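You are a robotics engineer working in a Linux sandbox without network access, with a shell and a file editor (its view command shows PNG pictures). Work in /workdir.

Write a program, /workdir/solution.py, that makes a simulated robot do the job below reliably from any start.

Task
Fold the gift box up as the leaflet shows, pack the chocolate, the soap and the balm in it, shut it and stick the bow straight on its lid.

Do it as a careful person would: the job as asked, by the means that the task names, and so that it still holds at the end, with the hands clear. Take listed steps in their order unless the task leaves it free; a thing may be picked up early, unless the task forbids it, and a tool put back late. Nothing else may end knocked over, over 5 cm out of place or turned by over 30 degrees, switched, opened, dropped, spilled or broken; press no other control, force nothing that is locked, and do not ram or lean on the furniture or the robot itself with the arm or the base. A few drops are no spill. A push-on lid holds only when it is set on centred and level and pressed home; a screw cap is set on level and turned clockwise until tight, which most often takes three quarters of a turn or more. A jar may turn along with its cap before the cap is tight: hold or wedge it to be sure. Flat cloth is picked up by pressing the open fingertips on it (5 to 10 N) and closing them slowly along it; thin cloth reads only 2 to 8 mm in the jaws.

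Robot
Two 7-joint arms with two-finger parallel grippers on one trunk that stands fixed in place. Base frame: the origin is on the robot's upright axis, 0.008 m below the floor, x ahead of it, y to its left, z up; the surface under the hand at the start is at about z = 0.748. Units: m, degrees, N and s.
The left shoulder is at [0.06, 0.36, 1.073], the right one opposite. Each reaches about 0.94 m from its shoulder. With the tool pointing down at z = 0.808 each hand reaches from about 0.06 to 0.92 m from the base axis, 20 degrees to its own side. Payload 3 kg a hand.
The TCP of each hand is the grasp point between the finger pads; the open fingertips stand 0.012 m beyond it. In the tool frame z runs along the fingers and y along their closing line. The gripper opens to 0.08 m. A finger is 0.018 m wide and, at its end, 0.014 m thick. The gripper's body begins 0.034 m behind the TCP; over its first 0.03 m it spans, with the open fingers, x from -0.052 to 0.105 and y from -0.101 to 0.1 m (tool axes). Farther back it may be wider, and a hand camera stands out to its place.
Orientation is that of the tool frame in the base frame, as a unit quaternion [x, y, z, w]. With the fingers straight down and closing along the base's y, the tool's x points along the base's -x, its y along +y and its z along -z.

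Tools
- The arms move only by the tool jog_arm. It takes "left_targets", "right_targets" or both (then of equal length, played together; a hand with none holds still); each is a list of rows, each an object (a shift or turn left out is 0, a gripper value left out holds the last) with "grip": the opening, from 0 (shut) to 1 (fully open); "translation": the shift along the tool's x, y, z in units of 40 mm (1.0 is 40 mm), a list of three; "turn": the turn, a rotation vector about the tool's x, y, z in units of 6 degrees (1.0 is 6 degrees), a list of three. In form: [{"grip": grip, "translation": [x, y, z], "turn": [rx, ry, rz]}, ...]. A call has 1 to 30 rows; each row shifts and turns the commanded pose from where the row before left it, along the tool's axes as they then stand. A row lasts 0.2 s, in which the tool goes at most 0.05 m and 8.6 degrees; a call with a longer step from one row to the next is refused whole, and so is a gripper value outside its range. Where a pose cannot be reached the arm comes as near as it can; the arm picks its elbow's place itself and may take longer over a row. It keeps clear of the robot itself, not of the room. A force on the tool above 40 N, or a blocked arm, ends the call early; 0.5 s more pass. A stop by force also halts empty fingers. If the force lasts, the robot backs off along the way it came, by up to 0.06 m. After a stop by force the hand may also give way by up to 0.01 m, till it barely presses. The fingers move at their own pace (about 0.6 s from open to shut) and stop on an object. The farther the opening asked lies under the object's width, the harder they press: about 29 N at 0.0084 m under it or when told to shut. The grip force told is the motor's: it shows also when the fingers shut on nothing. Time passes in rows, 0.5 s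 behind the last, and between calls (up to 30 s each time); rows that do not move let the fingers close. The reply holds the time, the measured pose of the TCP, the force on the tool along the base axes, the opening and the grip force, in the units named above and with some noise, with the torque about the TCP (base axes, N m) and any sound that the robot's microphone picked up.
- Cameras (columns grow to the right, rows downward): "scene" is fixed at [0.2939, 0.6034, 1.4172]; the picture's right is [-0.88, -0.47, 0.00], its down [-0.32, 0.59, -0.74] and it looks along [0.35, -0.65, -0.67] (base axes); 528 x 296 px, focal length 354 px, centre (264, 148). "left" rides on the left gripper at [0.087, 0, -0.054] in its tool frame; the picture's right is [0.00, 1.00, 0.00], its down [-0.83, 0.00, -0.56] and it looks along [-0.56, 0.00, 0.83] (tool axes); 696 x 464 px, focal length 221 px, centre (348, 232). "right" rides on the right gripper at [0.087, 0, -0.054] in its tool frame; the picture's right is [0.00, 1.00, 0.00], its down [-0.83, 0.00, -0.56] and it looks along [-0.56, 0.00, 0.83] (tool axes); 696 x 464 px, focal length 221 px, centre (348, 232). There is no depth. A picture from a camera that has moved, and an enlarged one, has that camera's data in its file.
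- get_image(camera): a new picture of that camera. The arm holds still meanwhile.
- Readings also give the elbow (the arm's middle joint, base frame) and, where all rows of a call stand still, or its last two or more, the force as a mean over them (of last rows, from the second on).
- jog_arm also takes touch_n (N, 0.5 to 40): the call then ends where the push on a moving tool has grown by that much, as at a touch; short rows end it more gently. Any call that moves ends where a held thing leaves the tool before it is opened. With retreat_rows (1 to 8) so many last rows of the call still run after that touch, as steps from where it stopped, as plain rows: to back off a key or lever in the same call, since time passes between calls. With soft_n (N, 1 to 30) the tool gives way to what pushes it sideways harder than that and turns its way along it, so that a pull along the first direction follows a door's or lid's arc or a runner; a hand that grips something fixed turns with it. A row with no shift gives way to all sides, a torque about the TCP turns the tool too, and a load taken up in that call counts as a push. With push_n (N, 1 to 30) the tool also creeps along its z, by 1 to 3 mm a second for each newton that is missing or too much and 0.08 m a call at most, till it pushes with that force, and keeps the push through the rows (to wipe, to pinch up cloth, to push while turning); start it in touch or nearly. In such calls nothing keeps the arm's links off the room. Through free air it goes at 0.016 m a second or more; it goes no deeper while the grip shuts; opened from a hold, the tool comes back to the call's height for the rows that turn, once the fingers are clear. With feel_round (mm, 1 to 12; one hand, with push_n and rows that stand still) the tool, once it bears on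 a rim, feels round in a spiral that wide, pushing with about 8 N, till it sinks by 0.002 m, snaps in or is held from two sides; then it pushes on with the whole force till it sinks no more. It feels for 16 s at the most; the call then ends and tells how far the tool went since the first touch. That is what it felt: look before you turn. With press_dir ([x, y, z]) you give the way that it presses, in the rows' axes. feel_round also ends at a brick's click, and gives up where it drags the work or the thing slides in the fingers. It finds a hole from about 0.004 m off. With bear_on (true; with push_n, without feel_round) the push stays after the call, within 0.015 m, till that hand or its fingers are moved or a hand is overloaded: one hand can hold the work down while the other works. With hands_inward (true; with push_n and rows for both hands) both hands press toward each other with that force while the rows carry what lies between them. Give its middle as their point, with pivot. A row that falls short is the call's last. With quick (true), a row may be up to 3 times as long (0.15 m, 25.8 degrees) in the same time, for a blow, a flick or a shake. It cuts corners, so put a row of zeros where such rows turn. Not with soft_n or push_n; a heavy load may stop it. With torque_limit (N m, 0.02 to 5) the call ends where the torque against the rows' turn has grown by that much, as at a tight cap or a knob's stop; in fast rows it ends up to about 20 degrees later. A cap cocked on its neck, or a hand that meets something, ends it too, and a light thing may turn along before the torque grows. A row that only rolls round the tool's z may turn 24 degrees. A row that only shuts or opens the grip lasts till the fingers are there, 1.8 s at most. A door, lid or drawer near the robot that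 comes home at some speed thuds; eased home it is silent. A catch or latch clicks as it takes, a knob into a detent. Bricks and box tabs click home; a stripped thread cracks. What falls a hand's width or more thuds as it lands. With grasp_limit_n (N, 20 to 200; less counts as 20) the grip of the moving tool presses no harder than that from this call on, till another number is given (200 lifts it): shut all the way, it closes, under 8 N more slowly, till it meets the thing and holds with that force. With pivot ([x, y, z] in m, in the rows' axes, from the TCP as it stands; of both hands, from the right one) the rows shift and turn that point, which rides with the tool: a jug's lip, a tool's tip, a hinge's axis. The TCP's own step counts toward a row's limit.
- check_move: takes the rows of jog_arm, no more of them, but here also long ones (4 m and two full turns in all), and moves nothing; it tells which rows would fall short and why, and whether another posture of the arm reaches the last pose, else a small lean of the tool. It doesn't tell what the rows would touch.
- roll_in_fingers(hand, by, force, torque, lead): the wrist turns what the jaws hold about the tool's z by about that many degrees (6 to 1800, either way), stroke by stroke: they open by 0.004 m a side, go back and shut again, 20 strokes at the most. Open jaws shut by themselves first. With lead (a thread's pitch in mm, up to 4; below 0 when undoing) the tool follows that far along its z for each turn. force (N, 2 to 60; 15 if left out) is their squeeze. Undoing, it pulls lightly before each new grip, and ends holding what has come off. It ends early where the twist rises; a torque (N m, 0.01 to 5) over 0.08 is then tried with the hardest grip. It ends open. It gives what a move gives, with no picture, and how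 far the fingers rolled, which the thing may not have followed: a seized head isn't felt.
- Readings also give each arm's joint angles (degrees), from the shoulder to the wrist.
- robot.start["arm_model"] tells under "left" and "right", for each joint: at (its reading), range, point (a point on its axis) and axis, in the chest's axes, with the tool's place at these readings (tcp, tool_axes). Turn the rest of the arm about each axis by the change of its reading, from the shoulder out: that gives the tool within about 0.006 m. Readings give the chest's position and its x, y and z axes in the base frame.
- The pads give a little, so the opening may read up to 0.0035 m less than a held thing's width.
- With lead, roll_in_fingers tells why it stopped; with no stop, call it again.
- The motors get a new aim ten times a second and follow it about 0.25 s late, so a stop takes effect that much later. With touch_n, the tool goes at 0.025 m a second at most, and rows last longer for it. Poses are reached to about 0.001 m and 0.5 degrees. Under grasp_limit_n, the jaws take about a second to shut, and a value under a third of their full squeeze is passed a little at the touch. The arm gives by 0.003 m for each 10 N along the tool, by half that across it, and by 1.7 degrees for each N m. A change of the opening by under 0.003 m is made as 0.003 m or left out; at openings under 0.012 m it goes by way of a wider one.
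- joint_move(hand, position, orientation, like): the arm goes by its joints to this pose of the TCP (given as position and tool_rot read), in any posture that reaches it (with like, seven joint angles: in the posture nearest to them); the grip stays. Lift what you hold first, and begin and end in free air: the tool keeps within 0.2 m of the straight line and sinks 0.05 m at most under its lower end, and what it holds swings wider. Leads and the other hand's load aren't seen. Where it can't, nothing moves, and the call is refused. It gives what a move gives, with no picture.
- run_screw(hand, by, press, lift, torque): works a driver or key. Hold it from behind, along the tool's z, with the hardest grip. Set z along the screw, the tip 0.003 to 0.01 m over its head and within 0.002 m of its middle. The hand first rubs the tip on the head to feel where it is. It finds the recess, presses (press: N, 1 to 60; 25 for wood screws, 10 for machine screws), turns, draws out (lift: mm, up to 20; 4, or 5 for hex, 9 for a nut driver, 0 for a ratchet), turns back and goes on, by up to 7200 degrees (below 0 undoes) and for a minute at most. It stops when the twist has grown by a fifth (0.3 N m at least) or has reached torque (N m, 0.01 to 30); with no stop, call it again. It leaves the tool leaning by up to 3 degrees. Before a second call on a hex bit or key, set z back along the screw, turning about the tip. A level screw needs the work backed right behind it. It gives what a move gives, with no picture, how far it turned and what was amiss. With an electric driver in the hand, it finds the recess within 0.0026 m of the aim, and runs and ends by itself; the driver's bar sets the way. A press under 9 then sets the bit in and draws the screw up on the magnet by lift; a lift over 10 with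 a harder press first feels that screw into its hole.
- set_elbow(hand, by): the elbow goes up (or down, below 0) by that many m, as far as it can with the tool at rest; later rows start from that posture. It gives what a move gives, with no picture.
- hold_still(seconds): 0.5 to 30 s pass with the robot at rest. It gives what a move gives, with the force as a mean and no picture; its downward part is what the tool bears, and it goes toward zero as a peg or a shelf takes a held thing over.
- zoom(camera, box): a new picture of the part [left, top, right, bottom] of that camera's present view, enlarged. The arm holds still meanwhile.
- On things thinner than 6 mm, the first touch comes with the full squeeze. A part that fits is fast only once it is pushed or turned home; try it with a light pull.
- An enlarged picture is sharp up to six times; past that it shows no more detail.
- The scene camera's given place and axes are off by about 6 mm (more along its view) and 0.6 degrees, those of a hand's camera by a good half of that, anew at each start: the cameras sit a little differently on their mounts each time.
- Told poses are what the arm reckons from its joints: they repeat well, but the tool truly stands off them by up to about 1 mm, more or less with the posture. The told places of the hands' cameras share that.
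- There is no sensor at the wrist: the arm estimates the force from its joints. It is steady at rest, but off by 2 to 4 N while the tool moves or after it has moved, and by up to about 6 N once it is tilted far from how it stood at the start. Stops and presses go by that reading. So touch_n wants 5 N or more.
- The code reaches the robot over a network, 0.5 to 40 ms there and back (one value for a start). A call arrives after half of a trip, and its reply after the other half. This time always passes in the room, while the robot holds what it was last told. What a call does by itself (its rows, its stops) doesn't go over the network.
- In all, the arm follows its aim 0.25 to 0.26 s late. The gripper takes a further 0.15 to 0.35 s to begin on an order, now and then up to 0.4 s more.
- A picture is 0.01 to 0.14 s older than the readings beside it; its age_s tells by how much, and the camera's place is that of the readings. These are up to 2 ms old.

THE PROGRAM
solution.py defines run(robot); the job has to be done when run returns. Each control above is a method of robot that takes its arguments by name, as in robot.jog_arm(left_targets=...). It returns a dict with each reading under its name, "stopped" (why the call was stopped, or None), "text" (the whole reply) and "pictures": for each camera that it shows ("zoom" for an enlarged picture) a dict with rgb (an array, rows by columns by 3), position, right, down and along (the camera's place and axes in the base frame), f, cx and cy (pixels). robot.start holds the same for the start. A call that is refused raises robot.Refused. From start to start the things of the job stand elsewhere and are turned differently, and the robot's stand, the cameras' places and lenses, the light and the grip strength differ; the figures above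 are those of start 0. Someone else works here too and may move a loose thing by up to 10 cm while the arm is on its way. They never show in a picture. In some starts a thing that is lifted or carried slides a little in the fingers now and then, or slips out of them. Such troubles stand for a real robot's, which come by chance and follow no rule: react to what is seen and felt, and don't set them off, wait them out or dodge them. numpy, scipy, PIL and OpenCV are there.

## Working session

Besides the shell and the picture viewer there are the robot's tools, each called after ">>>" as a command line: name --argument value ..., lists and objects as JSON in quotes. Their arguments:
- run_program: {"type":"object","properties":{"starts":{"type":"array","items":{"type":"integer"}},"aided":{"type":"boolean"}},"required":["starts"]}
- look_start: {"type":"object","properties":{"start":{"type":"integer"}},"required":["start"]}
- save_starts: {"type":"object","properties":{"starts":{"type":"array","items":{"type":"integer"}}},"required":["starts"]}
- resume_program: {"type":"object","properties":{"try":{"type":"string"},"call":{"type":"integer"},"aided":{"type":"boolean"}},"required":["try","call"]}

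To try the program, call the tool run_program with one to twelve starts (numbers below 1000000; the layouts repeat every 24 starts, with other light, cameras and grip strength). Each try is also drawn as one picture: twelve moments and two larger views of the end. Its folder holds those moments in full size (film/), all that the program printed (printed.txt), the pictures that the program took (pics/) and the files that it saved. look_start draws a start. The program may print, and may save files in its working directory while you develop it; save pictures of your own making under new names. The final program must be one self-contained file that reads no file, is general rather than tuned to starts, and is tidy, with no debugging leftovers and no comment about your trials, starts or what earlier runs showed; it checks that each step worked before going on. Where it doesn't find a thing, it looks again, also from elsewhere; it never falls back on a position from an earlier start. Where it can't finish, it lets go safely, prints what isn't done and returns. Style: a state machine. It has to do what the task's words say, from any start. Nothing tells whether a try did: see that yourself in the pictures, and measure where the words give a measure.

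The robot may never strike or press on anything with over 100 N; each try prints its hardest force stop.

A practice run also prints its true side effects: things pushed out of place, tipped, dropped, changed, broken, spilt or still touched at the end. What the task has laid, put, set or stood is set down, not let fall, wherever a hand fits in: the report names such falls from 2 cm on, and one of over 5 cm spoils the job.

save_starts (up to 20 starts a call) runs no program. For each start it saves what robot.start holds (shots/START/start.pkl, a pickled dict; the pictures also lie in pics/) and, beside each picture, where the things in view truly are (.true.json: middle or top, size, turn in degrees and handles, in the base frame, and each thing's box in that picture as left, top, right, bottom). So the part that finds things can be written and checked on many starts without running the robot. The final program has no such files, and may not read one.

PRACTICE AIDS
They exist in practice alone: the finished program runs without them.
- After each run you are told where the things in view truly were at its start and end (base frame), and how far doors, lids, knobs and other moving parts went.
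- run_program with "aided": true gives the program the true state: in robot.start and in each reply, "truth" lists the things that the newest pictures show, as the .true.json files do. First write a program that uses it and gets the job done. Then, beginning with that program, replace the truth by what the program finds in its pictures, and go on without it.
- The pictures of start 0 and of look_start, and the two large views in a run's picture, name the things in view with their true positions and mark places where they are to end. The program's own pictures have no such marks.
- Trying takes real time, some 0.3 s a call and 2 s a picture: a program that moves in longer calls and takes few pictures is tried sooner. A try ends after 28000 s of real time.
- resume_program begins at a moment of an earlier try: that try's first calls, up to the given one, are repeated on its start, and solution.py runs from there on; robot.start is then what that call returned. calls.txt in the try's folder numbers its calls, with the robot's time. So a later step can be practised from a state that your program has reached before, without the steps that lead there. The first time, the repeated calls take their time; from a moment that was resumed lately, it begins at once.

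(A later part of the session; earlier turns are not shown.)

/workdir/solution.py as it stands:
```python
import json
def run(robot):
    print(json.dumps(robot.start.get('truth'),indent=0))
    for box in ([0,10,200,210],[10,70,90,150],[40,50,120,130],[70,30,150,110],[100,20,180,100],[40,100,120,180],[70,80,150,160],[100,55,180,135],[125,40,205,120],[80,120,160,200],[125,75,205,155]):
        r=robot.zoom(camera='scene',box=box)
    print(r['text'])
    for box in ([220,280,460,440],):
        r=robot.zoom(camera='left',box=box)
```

```bash
cd /workdir && ls runs/003_start0 runs/003_start0/*/; cat runs/003_start0/calls.txt; python3 -c "
from PIL import Image
import glob
for f in sorted(glob.glob('runs/003_start0/pics/*.png')): print(f,Image.open(f).size)"
```

```text
runs/003_start0:
calls.txt
film
film.png
pics
printed.txt
solution.py

runs/003_start0/film/:
00_0s.png
01_0s.png
02_0s.png
03_0s.png
04_0s.png
05_0s.png
06_0s.png
07_0s.png
08_0s.png
09_0s.png
10_0s.png
11_0s.png

runs/003_start0/pics/:
000_left.json
000_left.png
000_right.json
000_right.png
000_scene.json
000_scene.png
001_zoom.json
001_zoom.png
002_zoom.json
002_zoom.png
003_zoom.json
003_zoom.png
004_zoom.json
004_zoom.png
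005_zoom.json
005_zoom.png
006_zoom.json
006_zoom.png
007_zoom.json
007_zoom.png
008_zoom.json
008_zoom.png
009_zoom.json
009_zoom.png
010_zoom.json
010_zoom.png
011_zoom.json
011_zoom.png
012_zoom.json
012_zoom.png
1 0.0 s zoom
2 0.1 s zoom
3 0.1 s zoom
4 0.1 s zoom
5 0.2 s zoom
6 0.2 s zoom
7 0.2 s zoom
8 0.3 s zoom
9 0.3 s zoom
10 0.4 s zoom
11 0.4 s zoom
12 0.4 s zoom
runs/003_start0/pics/000_left.png (696, 464)
runs/003_start0/pics/000_right.png (696, 464)
runs/003_start0/pics/000_scene.png (528, 296)
runs/003_start0/pics/001_zoom.png (528, 296)
runs/003_start0/pics/002_zoom.png (528, 296)
runs/003_start0/pics/003_zoom.png (528, 296)
runs/003_start0/pics/004_zoom.png (528, 296)
runs/003_start0/pics/005_zoom.png (528, 296)
runs/003_start0/pics/006_zoom.png (528, 296)
runs/003_start0/pics/007_zoom.png (528, 296)
runs/003_start0/pics/008_zoom.png (528, 296)
runs/003_start0/pics/009_zoom.png (528, 296)
runs/003_start0/pics/010_zoom.png (528, 296)
runs/003_start0/pics/011_zoom.png (528, 296)
runs/003_start0/pics/012_zoom.png (696, 464)
```

```bash
cd /workdir && cat > mont.py <<'EOF'
import sys,glob
from PIL import Image, ImageDraw
def mont(files,out,cols=3,w=None):
    ims=[Image.open(f).convert('RGB') for f in files]
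    if w: ims=[i.resize((w,int(i.size[1]*w/i.size[0])),Image.LANCZOS) for i in ims]
    W=max(i.size[0] for i in ims);H=max(i.size[1] for i in ims)
    rows=(len(ims)+cols-1)//cols
    M=Image.new('RGB',(W*cols,H*rows))
    for k,(i,f) in enumerate(zip(ims,files)):
        ImageDraw.Draw(i).text((3,3),f.split('/')[-1],fill=(255,255,0))
        M.paste(i,((k%cols)*W,(k//cols)*H))
    M.save(out)
if __name__=='__main__':
    out=sys.argv[1];cols=int(sys.argv[2]);w=int(sys.argv[3])
    mont(sys.argv[4:],out,cols,w or None)
EOF
python3 mont.py tmp/m.png 3 0 runs/003_start0/pics/00[1-9]_zoom.png runs/003_start0/pics/01[01]_zoom.png
```

```text
(no output)
```

View /workdir/tmp/m.png

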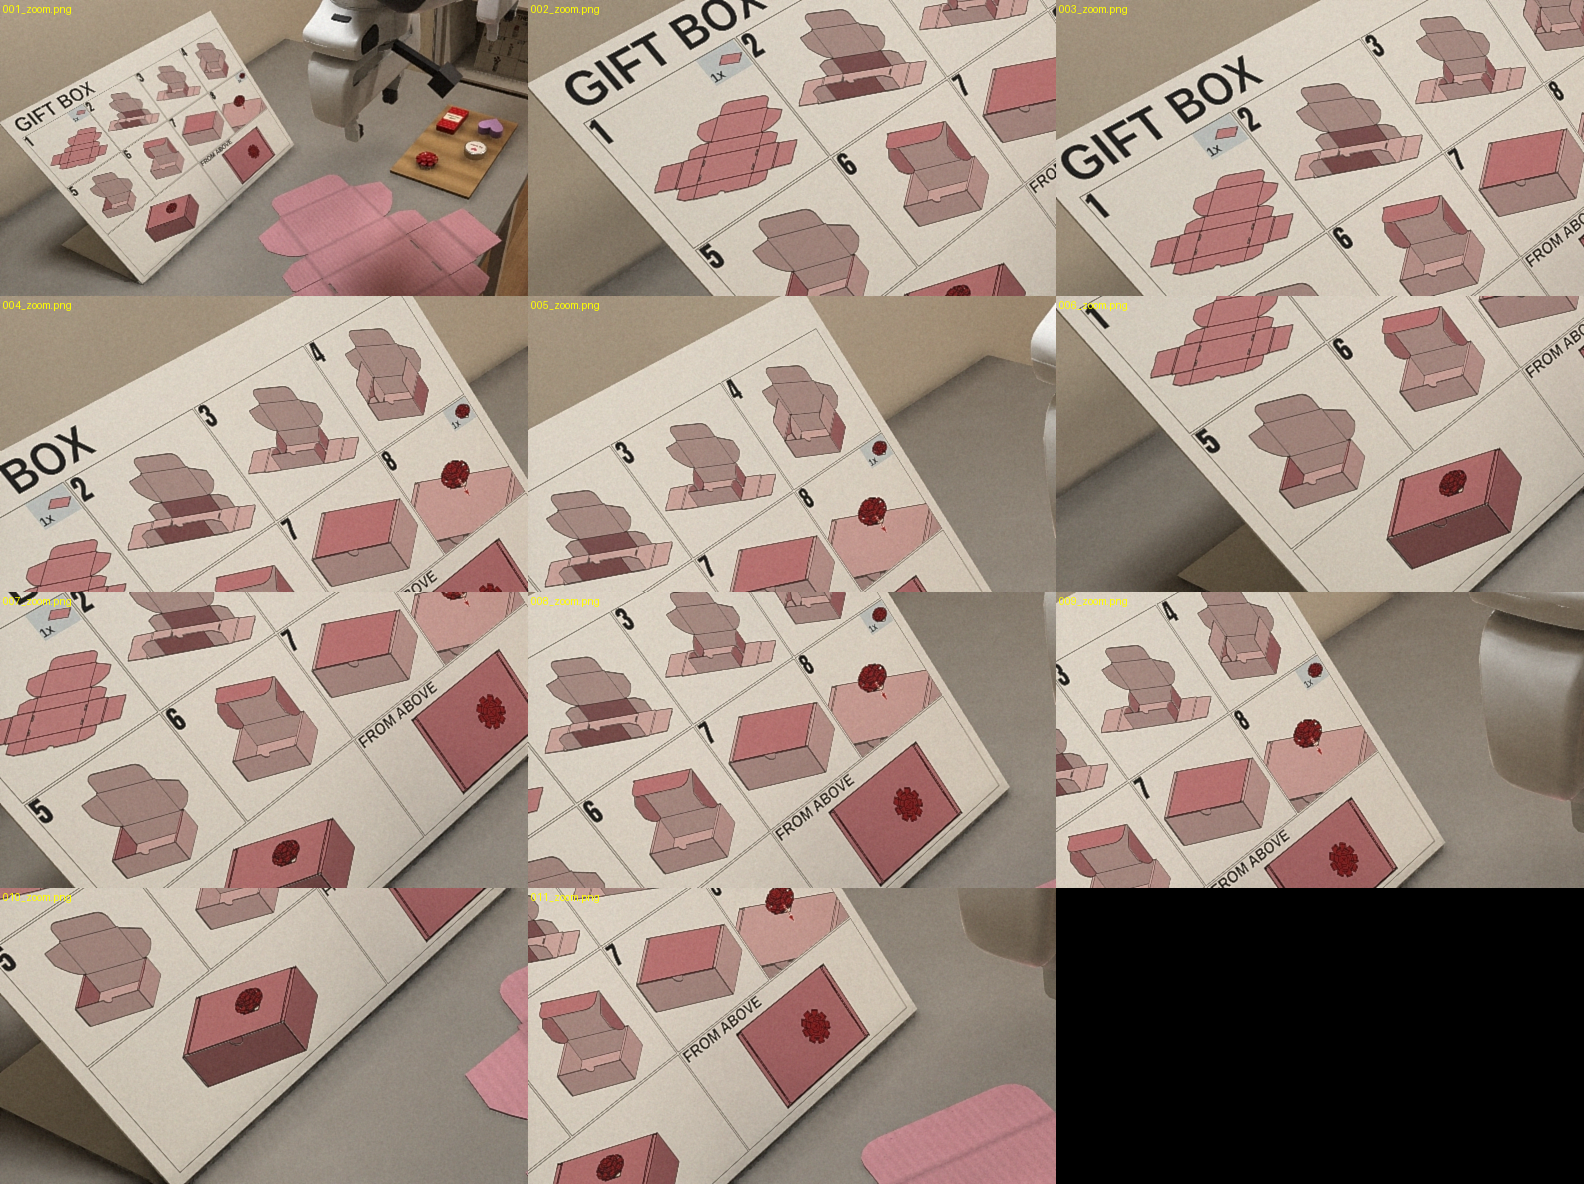

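```bash
cd /workdir && cat > lib.py <<'EOF'
import numpy as np, cv2, json
from scipy.spatial.transform import Rotation as Rot, Slerp

def A(*v): return np.array(v, float)
def unit(v):
    v=np.asarray(v,float); return v/np.linalg.norm(v)
def rot(axis,deg): return Rot.from_rotvec(unit(axis)*np.radians(deg)).as_matrix()
X,Y,Z=np.eye(3)
def frame(z,y=None,x=None):
    z=unit(z)
    if y is not None:
        y=unit(y-z*np.dot(y,z)); return np.c_[np.cross(y,z),y,z]
    x=unit(x-z*np.dot(x,z)); return np.c_[x,np.cross(z,x),z]
DOWN=frame(-Z,Y)
def ang(Ra,Rb): return np.degrees(Rot.from_matrix(Ra.T@Rb).magnitude())

class Arms:
    def __init__(s,robot):
        s.robot=robot; s.r=robot.start; s.truth={}
        s.grip={h:min(1,s.r[h+'_width']/0.08) for h in('left','right')}
        s.cmd={}
        s.take(robot.start); s.sync()
    def take(s,r):
        if 'left_position' in r: s.r=r
        for t in r.get('truth') or []: s.truth[t['name']]=t
        return r
    def pose(s,h): return A(*s.r[h+'_position']),Rot.from_quat(s.r[h+'_tool_rot']).as_matrix()
    def sync(s):
        for h in('left','right'): s.cmd[h]=s.pose(h)
    def rows(s,h,poses):
        p,R=s.cmd[h]; out=[]
        for q in poses:
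            row={'translation':(R.T@(q[0]-p)/0.04).tolist(),'turn':(np.degrees(Rot.from_matrix(R.T@q[1]).as_rotvec())/6).tolist()}
            if len(q)>2 and q[2] is not None: row['grip']=float(np.clip(q[2]/0.08,0,1))
            out.append(row); p,R=q[0],q[1]
        return out
    def play(s,paths,**kw):
        n=len(next(iter(paths.values())))
        for i in range(0,n,30):
            args={h+'_targets':s.rows(h,P[i:i+30]) for h,P in paths.items()}
            r=s.take(s.robot.jog_arm(**args,**kw))
            for h,P in paths.items(): s.cmd[h]=P[i:i+30][-1][:2]
            if r['stopped']:
                print('STOP',r['stopped']); s.sync(); break
        return r
    def go(s,step=0.04,turn=8,**kw):
        goals={h:kw.pop(h) for h in('left','right') if h in kw}
        goals={h:(g if isinstance(g,list) else [g]) for h,g in goals.items()}
        m=len(next(iter(goals.values())))
        paths={h:[] for h in goals}; cur={h:s.cmd[h] for h in goals}
        for k in range(m):
            n=max(1,*[int(np.ceil(max(np.linalg.norm(g[k][0]-cur[h][0])/step,ang(g[k][1],cur[h][1])/turn)-1e-6)) for h,g in goals.items()])
            for h,g in goals.items():
                p,R=cur[h]; q=g[k]; rv=Rot.from_matrix(R.T@q[1]).as_rotvec()
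                for i in range(1,n+1):
                    paths[h].append((p+(q[0]-p)*i/n,R@Rot.from_rotvec(rv*i/n).as_matrix(),q[2] if len(q)>2 else None))
                cur[h]=q[:2]
        return s.play(paths,**kw)
def project(pic,P):
    d=np.asarray(P,float)-pic['position']
    z=d@pic['along']
    return np.stack([pic['cx']+pic['f']*(d@pic['right'])/z,pic['cy']+pic['f']*(d@pic['down'])/z],-1)
EOF
cat > mk.sh <<'EOF'
#!/bin/bash
cd /workdir; cat "$@" > solution.py; python3 -m py_compile solution.py
EOF
chmod +x mk.sh
cat > t1.py <<'EOF'
def run(robot):
    a=Arms(robot)
    r=a.go(left=(A(0.70,0.11,1.05),rot(Y,-40)@DOWN),right=(A(0.62,-0.18,0.86),rot(Y,10)@DOWN))
    print(r['text'],r.keys(),r['pictures'].keys())
    r=robot.get_image(camera='left')
    print(r['text'],r.keys())
    for y in (90,170,250):
        for x in (230,348):
            robot.zoom(camera='left',box=[x-10,y-5,x+128,y+87])
    r=robot.get_image(camera='right'); pic=r['pictures']['right']
    for n in('bow','balm','soap','chocolate'):
        u,v=project(pic,a.truth[n]['centre'])
        robot.zoom(camera='right',box=[max(0,u-60),max(0,v-40),max(0,u-60)+120,max(0,v-40)+80])
    r=a.go(right=(A(0.55,-0.18,0.83),frame(A(1,0,-0.2),Y)@rot(Z,0)) ) if 0 else None
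    r=a.go(right=(A(0.55,-0.35,1.0),DOWN),left=(A(0.68,0.10,1.05),rot(Y,34)@DOWN))
    print(r['text'])
    robot.get_image(camera='left')
    for y in (20,130,240):
        for x in (140,280,420):
            robot.zoom(camera='left',box=[x-20,y,x+160,y+120])
EOF
./mk.sh lib.py t1.py
```

```text
(no output)
```

>>> run_program --starts '[0]' --aided true

```text
start 0: the program ran to its end; ended at 5 s after 24 calls; force stops 0; side effects: none; picture: runs/004_start0/film.png
truly, at the start (base frame, m): gift box middle [0.557, 0.116, 0.749], turned -117.0 degrees; chocolate middle [0.628, -0.334, 0.764], turned -2.0 degrees; gift box inside top [0.56, 0.114, 0.75], turned -117.0 degrees; soap middle [0.541, -0.347, 0.765], turned -2.0 degrees; balm middle [0.544, -0.252, 0.764], turned -2.0 degrees; bow middle [0.619, -0.179, 0.767], turned -2.0 degrees; gift board middle [0.587, -0.263, 0.752], turned -2.0 degrees; gift box back wall middle [0.634, 0.077, 0.749], turned to -0.0 degrees (shut 90.0, open 0.0); gift box front wall middle [0.481, 0.155, 0.749], turned to 0.0 degrees (shut 90.0, open 0.0); gift box left outer wall middle [0.61, 0.219, 0.749], turned to -0.0 degrees (shut 90.0, open 0.0); gift box right outer wall middle [0.504, 0.013, 0.749], turned to -0.0 degrees (shut 90.0, open 0.0); gift box left back ear middle [0.681, 0.174, 0.749], turned to 0.0 degrees (shut 90.0, open 0.0); gift box right back ear middle [0.583, -0.019, 0.749], turned to 0.0 degrees (shut 90.0, open 0.0); gift box left wall top middle [0.624, 0.248, 0.749], turned to 0.0 degrees (shut 90.0, open 0.0); gift box left front ear middle [0.531, 0.251, 0.749], turned to -0.0 degrees (shut 90.0, open 0.0); gift box right wall top middle [0.49, -0.016, 0.749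], turned to 0.0 degrees (shut 90.0, open 0.0)
truly, at the end (base frame, m): gift box middle [0.557, 0.116, 0.749], turned -117.0 degrees; chocolate middle [0.628, -0.334, 0.764], turned -2.0 degrees; gift box inside top [0.56, 0.114, 0.75], turned -117.0 degrees; soap middle [0.541, -0.347, 0.765], turned -2.0 degrees; balm middle [0.544, -0.252, 0.764], turned -2.0 degrees; bow middle [0.619, -0.179, 0.767], turned -2.0 degrees; gift board middle [0.587, -0.263, 0.752], turned -2.0 degrees; gift box back wall middle [0.634, 0.077, 0.749], turned to -0.0 degrees (shut 90.0, open 0.0); gift box lid middle [0.709, 0.038, 0.749], turned to -0.0 degrees (shut 90.0, open 0.0); gift box left back ear middle [0.681, 0.174, 0.749], turned to 0.0 degrees (shut 90.0, open 0.0); gift box left lid wing middle [0.756, 0.127, 0.749], turned to 0.0 degrees (shut 90.0, open 0.0); gift box left outer wall middle [0.61, 0.219, 0.749], turned to -0.0 degrees (shut 90.0, open 0.0); gift box tuck flap middle [0.782, 0.001, 0.749], turned to -0.0 degrees (shut 90.0, open 0.0); gift box right lid wing middle [0.665, -0.051, 0.749], turned to 0.0 degrees (shut 90.0, open 0.0); gift box right back ear middle [0.583, -0.019, 0.749], turned to 0.0 degrees (shut 90.0, open 0.0); gift box left wall top middle [0.624, 0.248, 0.749], turned to 0.0 degrees (shut 90.0, open 0.0)
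truly, parts that move: gift box back wall turns from 90 (shut) to 0 (open) degrees: -0 at the start, -0 to -0 on the way, -0 at the end; gift box front wall turns from 90 (shut) to 0 (open) degrees: 0 at the start, 0 to 0 on the way, 0 at the end; gift box left outer wall turns from 90 (shut) to 0 (open) degrees: -0 at the start, -0 to -0 on the way, -0 at the end; gift box right outer wall turns from 90 (shut) to 0 (open) degrees: -0 at the start, -0 to -0 on the way, -0 at the end; gift box left back ear turns from 90 (shut) to 0 (open) degrees: 0 at the start, 0 to 0 on the way, 0 at the end; gift box right back ear turns from 90 (shut) to 0 (open) degrees: 0 at the start, 0 to 0 on the way, 0 at the end; gift box left wall top turns from 90 (shut) to 0 (open) degrees: 0 at the start, 0 to 0 on the way, 0 at the end; gift box left front ear turns from 90 (shut) to 0 (open) degrees: -0 at the start, -0 to -0 on the way, -0 at the end
t: 1.9
left_position: [0.7001, 0.1107, 1.0496]
left_tool_rot: [0.0, 0.94, -0.002, 0.342]
left_force: [0.3, -1.1, 1.1]
left_torque: [-0.09, -0.11, -0.08]
left_width: 0.08
left_grasp_force: 0.0
left_joint angles: [25.5, 13.7, -5.7, 116.0, -43.7, 16.6, 58.9]
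left_elbow: [0.203, 0.3011, 1.36]
right_position: [0.6199, -0.1794, 0.8598]
right_tool_rot: [-0.003, 0.996, 0.001, -0.088]
right_force: [-1.5, 2.8, -0.6]
right_torque: [-0.28, -0.18, 0.01]
right_width: 0.08
right_grasp_force: 0.0
right_joint angles: [9.9, 28.2, 7.7, 110.8, -0.8, 50.8, 17.3]
right_elbow: [0.2761, -0.3112, 1.3129]
left joints allow a turn about the tool's z of: [280.0, -130.0]
right joints allow a turn about the tool's z of: [110.0, -260.0]
chest position: [-0.0, 0.0002, 1.0731]
chest axes: [[1.0, 0.0001, -0.0001], [-0.0001, 1.0, -0.0001], [0.0001, 0.0001, 1.0]] dict_keys(['stopped', 'text', 't', 'left_position', 'left_tool_rot', 'left_force', 'left_torque', 'left_width', 'left_grasp_force', 'left_joint angles', 'left_elbow', 'right_position', 'right_tool_rot', 'right_force', 'right_torque', 'right_width', 'right_grasp_force', 'right_joint angles', 'right_elbow', "left joints allow a turn about the tool's z of", "right joints allow a turn about the tool's z of", 'chest position', 'chest axes', 'truth', 'pictures']) dict_keys([])
taken dict_keys(['stopped', 'text', 'taken', 'truth', 'pictures'])
t: 5.0
left_position: [0.681, 0.1013, 1.0487]
left_tool_rot: [0.002, 0.965, -0.001, -0.26]
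left_force: [0.4, 0.3, -0.6]
left_torque: [-0.11, 0.24, 0.11]
left_width: 0.08
left_grasp_force: 0.0
left_joint angles: [15.9, 58.3, 9.9, 29.6, 3.6, 120.5, 24.1]
left_elbow: [0.3561, 0.2609, 1.1701]
left hand out of reach, approached as far as the arm can: row 10 (row 10: the arm is stretched; short by 0.001 m and 4.0 degrees)
right_position: [0.55, -0.3505, 0.9998]
right_tool_rot: [-0.001, 1.0, 0.001, -0.002]
right_force: [-0.1, 0.5, 0.6]
right_torque: [-0.07, 0.08, -0.16]
right_width: 0.08
right_grasp_force: 0.0
right_joint angles: [-0.4, -4.5, 1.5, 135.1, 0.3, 49.6, 0.8]
right_elbow: [0.1171, -0.3579, 1.3939]
left joints allow a turn about the tool's z of: [240.0, -100.0]
right joints allow a turn about the tool's z of: [120.0, -210.0]
chest position: [0.0002, 0.0001, 1.0731]
chest axes: [[1.0, -0.0001, -0.0003], [0.0001, 1.0, 0.0], [0.0003, 0.0, 1.0]]
```

```bash
cd /workdir && ls runs/004_start0/pics/*.png | xargs -n1 basename | tr '\n' ' '; python3 - <<'EOF'
from PIL import Image
import glob
fs=sorted(glob.glob('/workdir/runs/004_start0/pics/*.png'))[3:]
from mont import mont
mont(fs[1:7],'/workdir/tmp/m.png',2)
Image.open('/workdir/tmp/m.png').rotate(180).save('/workdir/tmp/m.png')
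mont([fs[0]]+fs[7:12],'/workdir/tmp/m2.png',2)
EOF
```

```text
000_left.png 000_right.png 000_scene.png 002_left.png 003_zoom.png 004_zoom.png 005_zoom.png 006_zoom.png 007_zoom.png 008_zoom.png 009_right.png 010_zoom.png 011_zoom.png 012_zoom.png 013_zoom.png 016_left.png 017_zoom.png 018_zoom.png 019_zoom.png 020_zoom.png 021_zoom.png 022_zoom.png 023_zoom.png 024_zoom.png 025_zoom.png 
```

View /workdir/tmp/m.png

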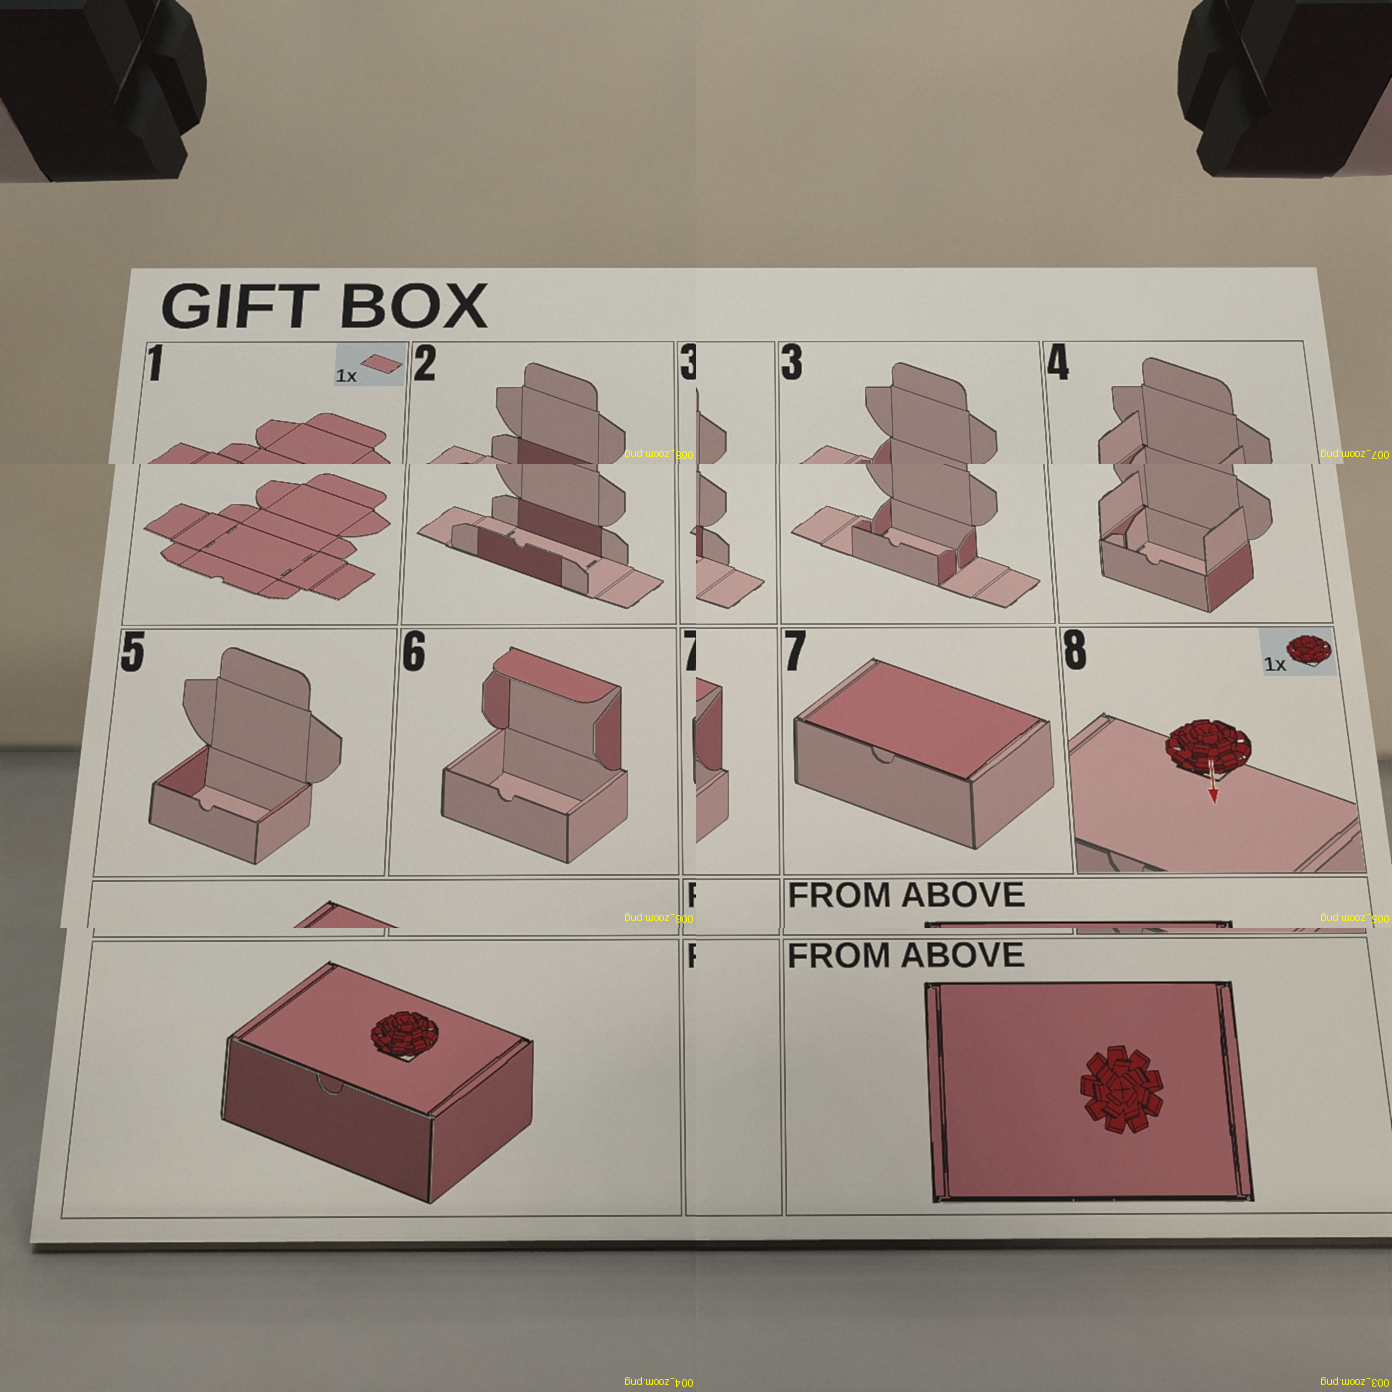

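View /workdir/tmp/m2.png

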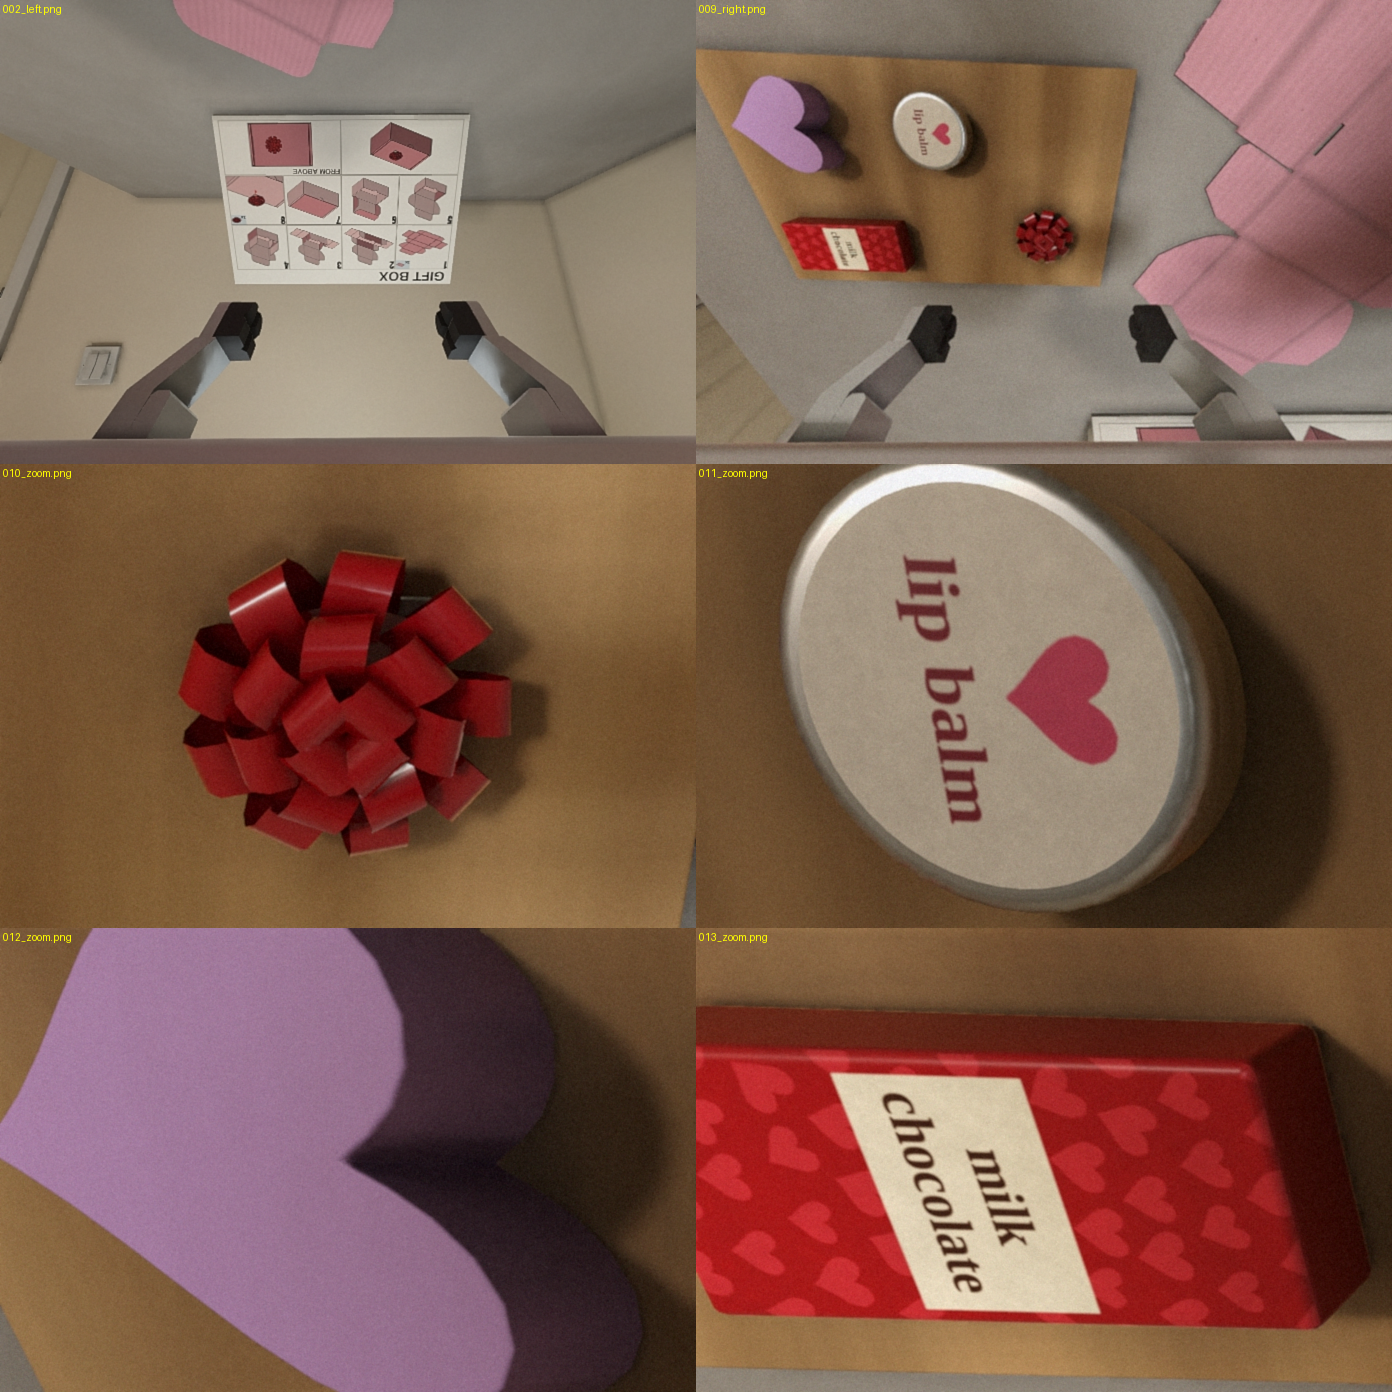

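```bash
cd /workdir && cat > ut.py <<'EOF'
import json,numpy as np,cv2,glob,pickle
from PIL import Image
from lib import *
def load(f):
    d=json.load(open(f[:-4]+'.json'))
    for k in('position','right','down','along'): d[k]=np.array(d[k])
    d['rgb']=np.array(Image.open(f).convert('RGB')); return d
def rect(pic,o,ex,ey,xr,yr,res):
    xs=np.arange(xr[0],xr[1],res);ys=np.arange(yr[1],yr[0],-res)
    P=o+xs[None,:,None]*ex+ys[:,None,None]*ey
    uv=(project(pic,P)-0.5).astype(np.float32)
    im=cv2.remap(pic['rgb'],uv[...,0],uv[...,1],cv2.INTER_LINEAR)
    h,w=pic['rgb'].shape[:2]
    ok=(uv[...,0]>0)&(uv[...,0]<w-1)&(uv[...,1]>0)&(uv[...,1]<h-1)
    return im,ok
def truth(s):
    T={}
    for c in ['scene','left','right']:
        for t in json.load(open(f'/workdir/shots/{s}/pics/000_{c}.true.json'))['things']: T[t['name']]=t
    return T
EOF
python3 - <<'EOF'
from ut import *
import collections
D=collections.defaultdict(list)
for s in range(24):
    T=truth(s); b=T['gift box']; R=rot(Z,b['yaw'])
    for n,t in T.items():
        if 'pivot' in t:
            D[n].append(np.r_[R.T@(A(*t['pivot'])-b['centre'])*1000,R.T@(A(*t['centre'])-b['centre'])*1000,R.T@t['axis'],t['now'],t['shut_open']])
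np.set_printoptions(precision=1,suppress=True,linewidth=200)
for n,v in D.items(): print(n,len(v),np.mean(v,0))
b=truth(0)['gift box'];R=rot(Z,b['yaw'])
out=None
for f in ['runs/004_start0/pics/016_left.png']+sorted(glob.glob('runs/004_start0/pics/0*_zoom.png'))[10:]:
    im,ok=rect(load(f),A(*b['centre'])+A(0,0,.001),R[:,0],R[:,1],(-.24,.24),(-.15,.3),0.0004)
    if out is None: out=im
    out[ok]=im[ok]
for x in range(-240,241,20):
    u=int((x+240)/0.4); cv2.line(out,(u,0),(u,8),(255,255,0)); cv2.putText(out,str(x),(u-12,20),0,0.35,(255,255,0))
for y in range(-140,300,20):
    v=int((300-y)/0.4); cv2.line(out,(0,v),(8,v),(255,255,0)); cv2.putText(out,str(y),(10,v+3),0,0.35,(255,255,0))
Image.fromarray(out).save('tmp/m.png')
EOF
```

```text
gift box back wall 24 [-0.1 56.   0.  -0.  86.2  0.   1.   0.   0.   0.  90.   0. ]
gift box front wall 24 [  0.1 -55.9   0.    0.1 -85.6   0.   -1.   -0.    0.    0.   90.    0. ]
gift box left outer wall 24 [ -85.7   -0.1    0.  -115.9   -0.1    0.    -0.     1.     0.     0.    90.     0. ]
gift box right outer wall 21 [ 85.9   0.2   0.  116.    0.1   0.    0.   -1.    0.    0.   90.    0. ]
gift box left back ear 20 [ -83.5   86.3    0.  -108.2   84.2    0.    -0.     1.     0.     0.    90.     0. ]
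gift box right back ear 7 [ 83.1  86.9   0.  107.9  84.7   0.    0.   -1.    0.    0.   90.    0. ]
gift box left wall top 22 [-145.8   -0.2    0.  -148.2   -0.2    0.    -0.     1.     0.     0.    90.     0. ]
gift box left front ear 24 [ -83.2  -86.7    0.  -108.   -84.6    0.    -0.     1.     0.     0.    90.     0. ]
gift box right wall top 10 [145.8  -0.1   0.  148.1  -0.    0.    0.   -1.    0.    0.   90.    0. ]
gift box right front ear 19 [ 83.6 -86.2   0.  108.2 -84.3   0.    0.   -1.    0.    0.   90.    0. ]
gift box right inner wall 6 [150.4   0.2   0.  180.    0.2   0.    0.   -1.    0.    0.   90.    0. ]
gift box left inner wall 18 [-150.7   -0.4    0.  -180.1   -0.3    0.    -0.     1.     0.     0.    90.     0. ]
gift box left lid wing 3 [-77.3 170.1   0.  -99.7 172.8   0.    0.    1.    0.    0.   90.    0. ]
gift box lid 4 [ -0.3 115.9   0.   -0.1 170.7   0.    1.   -0.    0.    0.   90.    0. ]
```

View /workdir/tmp/m.png

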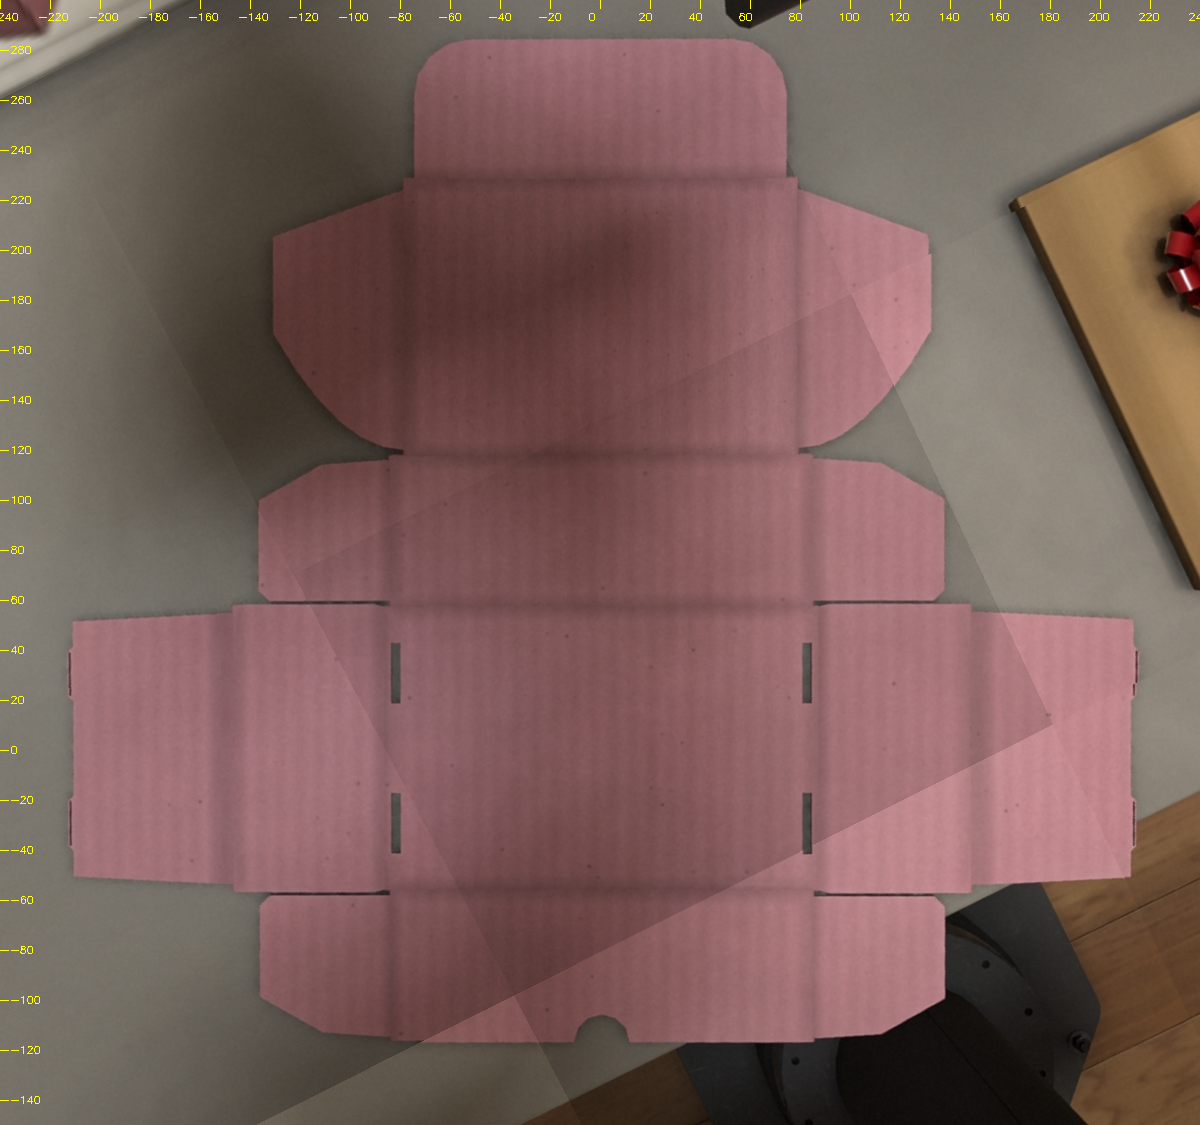

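```bash
cd /workdir && cat > t1.py <<'EOF'
def zoom_at(robot,cam,P,half):
    pic=robot.get_image(camera=cam)['pictures'][cam]
    u,v=project(pic,P); d=(P-pic['position'])@pic['along']; w=half*pic['f']/d
    return robot.zoom(camera=cam,box=[u-w,v-w*2/3,u+w,v+w*2/3])
def run(robot):
    a=Arms(robot)
    RL=frame(A(0,-1,0),x=Z)
    RL=rot(X,-34)@RL
    P=A(0.5,-0.25,1.05)
    cam=A(0.5,0.15,1.085)
    a.go(right=(P,DOWN))
    RL=rot(X,-56)@rot(Z,-90)@DOWN
    r=a.go(left=(cam-RL@A(0.087,0,-0.054),RL))
    open('o.txt','w').write(r['text'])
    zoom_at(robot,'left',P+A(0,0,0.06),0.15)
    zoom_at(robot,'left',P+A(0,0,0.02),0.07)
    a.go(right=(P,rot(Z,-90)@DOWN))
    zoom_at(robot,'left',P+A(0,0,0.06),0.15)
    zoom_at(robot,'left',P+A(0,0,0.02),0.07)
    a.go(right=(P,rot(Z,-90)@DOWN,0))
    zoom_at(robot,'left',P+A(0,0,0.06),0.15)
    zoom_at(robot,'left',P+A(0,0,0.02),0.07)
EOF
./mk.sh lib.py t1.py
python3 - <<'EOF'
from ut import *
ims=[]
for s in range(24):
    b=truth(s)['gift box'];o=A(0,0,b['centre'][2])
    o[1]=b['centre'][1]
    im,ok=rect(load(f'shots/{s}/pics/000_scene.png'),o,-Y,X,(-.4,.6),(.35,1.15),0.004)
    im2,ok=rect(load(f'shots/{s}/pics/000_left.png'),o,-Y,X,(-.4,.6),(.35,1.15),0.004)
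    ok[:110]=False
    im[ok]=im2[ok]
    for x in (.4,.5,.6,.7,.8,.9,1.0):
        v=int((1.15-x)/.004); cv2.line(im,(0,v),(6,v),(255,255,0))
    cv2.putText(im,str(s),(10,15),0,0.5,(255,255,0))
    ims.append(im)
Image.fromarray(np.vstack([np.hstack(ims[i*6:i*6+6]) for i in range(4)])).save('tmp/m.png')
EOF
```

```text
(no output)
```

>>> run_program --starts '[1]'

```text
start 1: the program ran to its end; ended at 11 s after 16 calls; force stops 0; side effects: none; picture: runs/005_start1/film.png
truly, at the start (base frame, m): gift box middle [0.582, 0.228, 0.731], turned -92.0 degrees; chocolate middle [0.728, -0.093, 0.746], turned 100.0 degrees; gift box inside top [0.586, 0.228, 0.732], turned -92.0 degrees; soap middle [0.758, -0.175, 0.747], turned 100.0 degrees; balm middle [0.664, -0.191, 0.747], turned 100.0 degrees; bow middle [0.578, -0.132, 0.749], turned 100.0 degrees; gift box front wall middle [0.497, 0.231, 0.731], turned to 0.0 degrees (shut 90.0, open 0.0); gift box right front ear middle [0.495, 0.123, 0.731], turned to -0.0 degrees (shut 90.0, open 0.0); gift box right outer wall middle [0.579, 0.112, 0.731], turned to -0.0 degrees (shut 90.0, open 0.0); gift box right wall top middle [0.578, 0.08, 0.731], turned to 0.0 degrees (shut 90.0, open 0.0); gift box right inner wall middle [0.577, 0.048, 0.731], turned to 0.0 degrees (shut 90.0, open 0.0); gift box left front ear middle [0.501, 0.339, 0.731], turned to -0.0 degrees (shut 90.0, open 0.0); gift box back wall middle [0.669, 0.226, 0.731], turned to -0.0 degrees (shut 90.0, open 0.0); gift box right back ear middle [0.664, 0.118, 0.731], turned to 0.0 degrees (shut 90.0, open 0.0); gift box left outer wall middle [0.586, 0.344, 0.731], turned to -0.0 degrees (shut 90.0, open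 0.0); gift board middle [0.667, -0.147, 0.734], turned 100.0 degrees
truly, at the end (base frame, m): chocolate middle [0.728, -0.093, 0.746], turned 100.0 degrees; soap middle [0.758, -0.175, 0.747], turned 100.0 degrees; balm middle [0.664, -0.191, 0.747], turned 100.0 degrees; bow middle [0.578, -0.132, 0.749], turned 100.0 degrees; gift board middle [0.667, -0.147, 0.734], turned 100.0 degrees
truly, parts that move: gift box front wall turns from 90 (shut) to 0 (open) degrees: 0 at the start, 0 to 0 on the way, 0 at the end; gift box right front ear turns from 90 (shut) to 0 (open) degrees: -0 at the start, -0 to -0 on the way, -0 at the end; gift box right outer wall turns from 90 (shut) to 0 (open) degrees: -0 at the start, -0 to -0 on the way, -0 at the end; gift box right wall top turns from 90 (shut) to 0 (open) degrees: 0 at the start, 0 to 0 on the way, 0 at the end; gift box right inner wall turns from 90 (shut) to 0 (open) degrees: 0 at the start, 0 to 0 on the way, 0 at the end; gift box left front ear turns from 90 (shut) to 0 (open) degrees: -0 at the start, -0 to -0 on the way, -0 at the end; gift box back wall turns from 90 (shut) to 0 (open) degrees: -0 at the start, -0 to -0 on the way, -0 at the end; gift box right back ear turns from 90 (shut) to 0 (open) degrees: 0 at the start, 0 to 0 on the way, 0 at the end
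```

View /workdir/tmp/m.png

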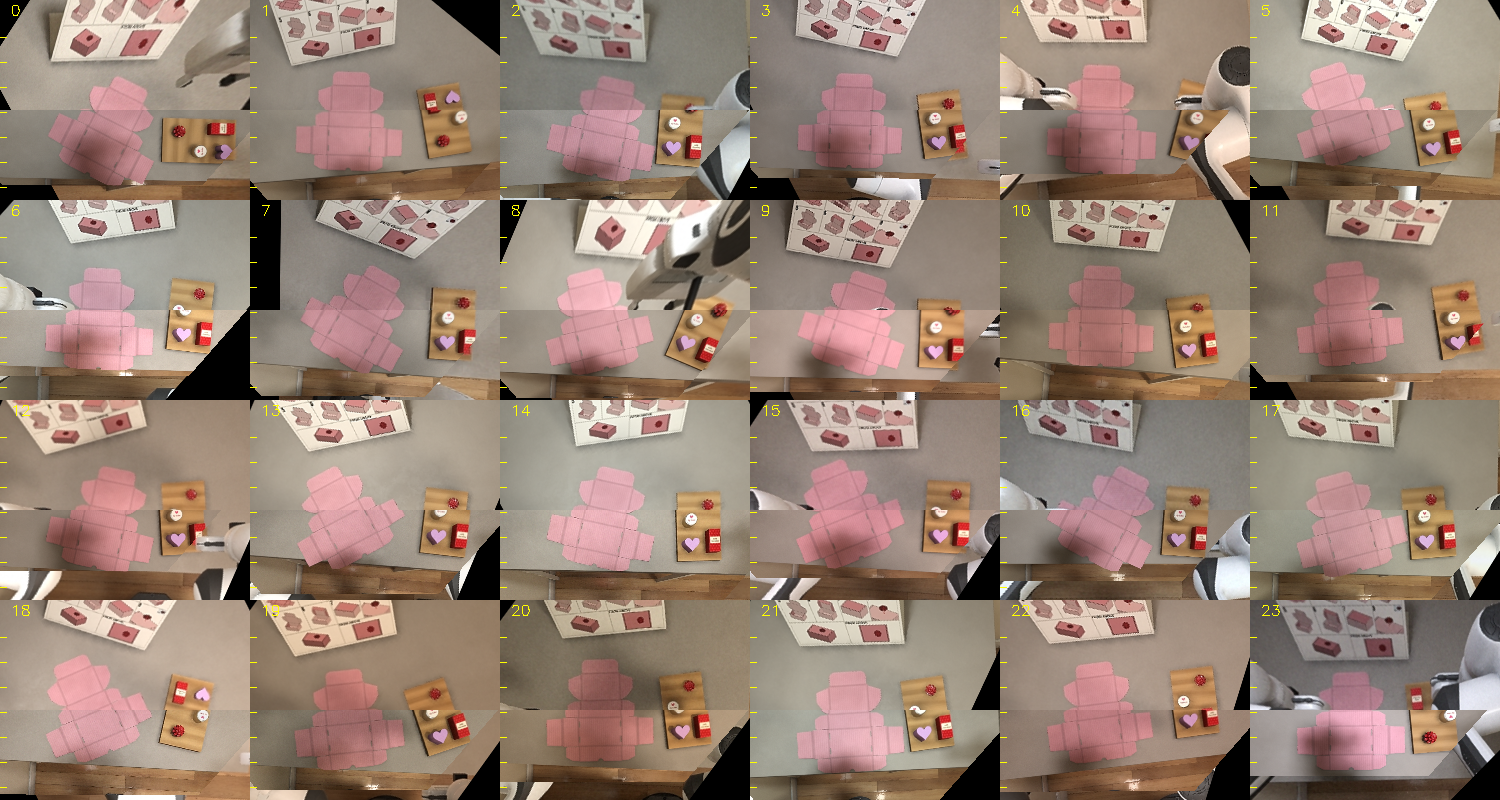

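```bash
cd /workdir && python3 - <<'EOF'
from ut import *
fs=sorted(glob.glob('runs/005_start1/pics/*zoom.png'))
ims=[]
P=A(0.5,-0.25,1.05)
for k,f in enumerate(fs):
    pic=load(f)
    if k%2==0: xr,yr,res,g=(-.16,.16),(-.04,.17),0.00045,20
    else: xr,yr,res,g=(-.08,.08),(-.03,.075),0.000225,10
    im,ok=rect(pic,P,-X,Z,xr,yr,res); im=np.ascontiguousarray(im[:466,:711])
    im=(255*(im/255.)**0.6).astype(np.uint8)
    for x in range(int(xr[0]*1000),int(xr[1]*1000),g):
        u=int((x/1000-xr[0])/res); cv2.line(im,(u,0),(u,8),(255,255,0)); cv2.putText(im,str(x),(u-12,20),0,0.35,(255,255,0))
    for y in range(int(yr[0]*1000),int(yr[1]*1000),g):
        v=int((yr[1]-y/1000)/res); cv2.line(im,(0,v),(8,v),(255,255,0)); cv2.putText(im,str(y),(10,v+3),0,0.35,(255,255,0))
        for x in range(int(xr[0]*1000),int(xr[1]*1000),g):
            cv2.circle(im,(int((x/1000-xr[0])/res),v),1,(0,255,0),-1)
    ims.append(im)
Image.fromarray(np.vstack([np.hstack(ims[i*2:i*2+2]) for i in range(3)])).save('tmp/m.png')
EOF
```

```text
(no output)
```

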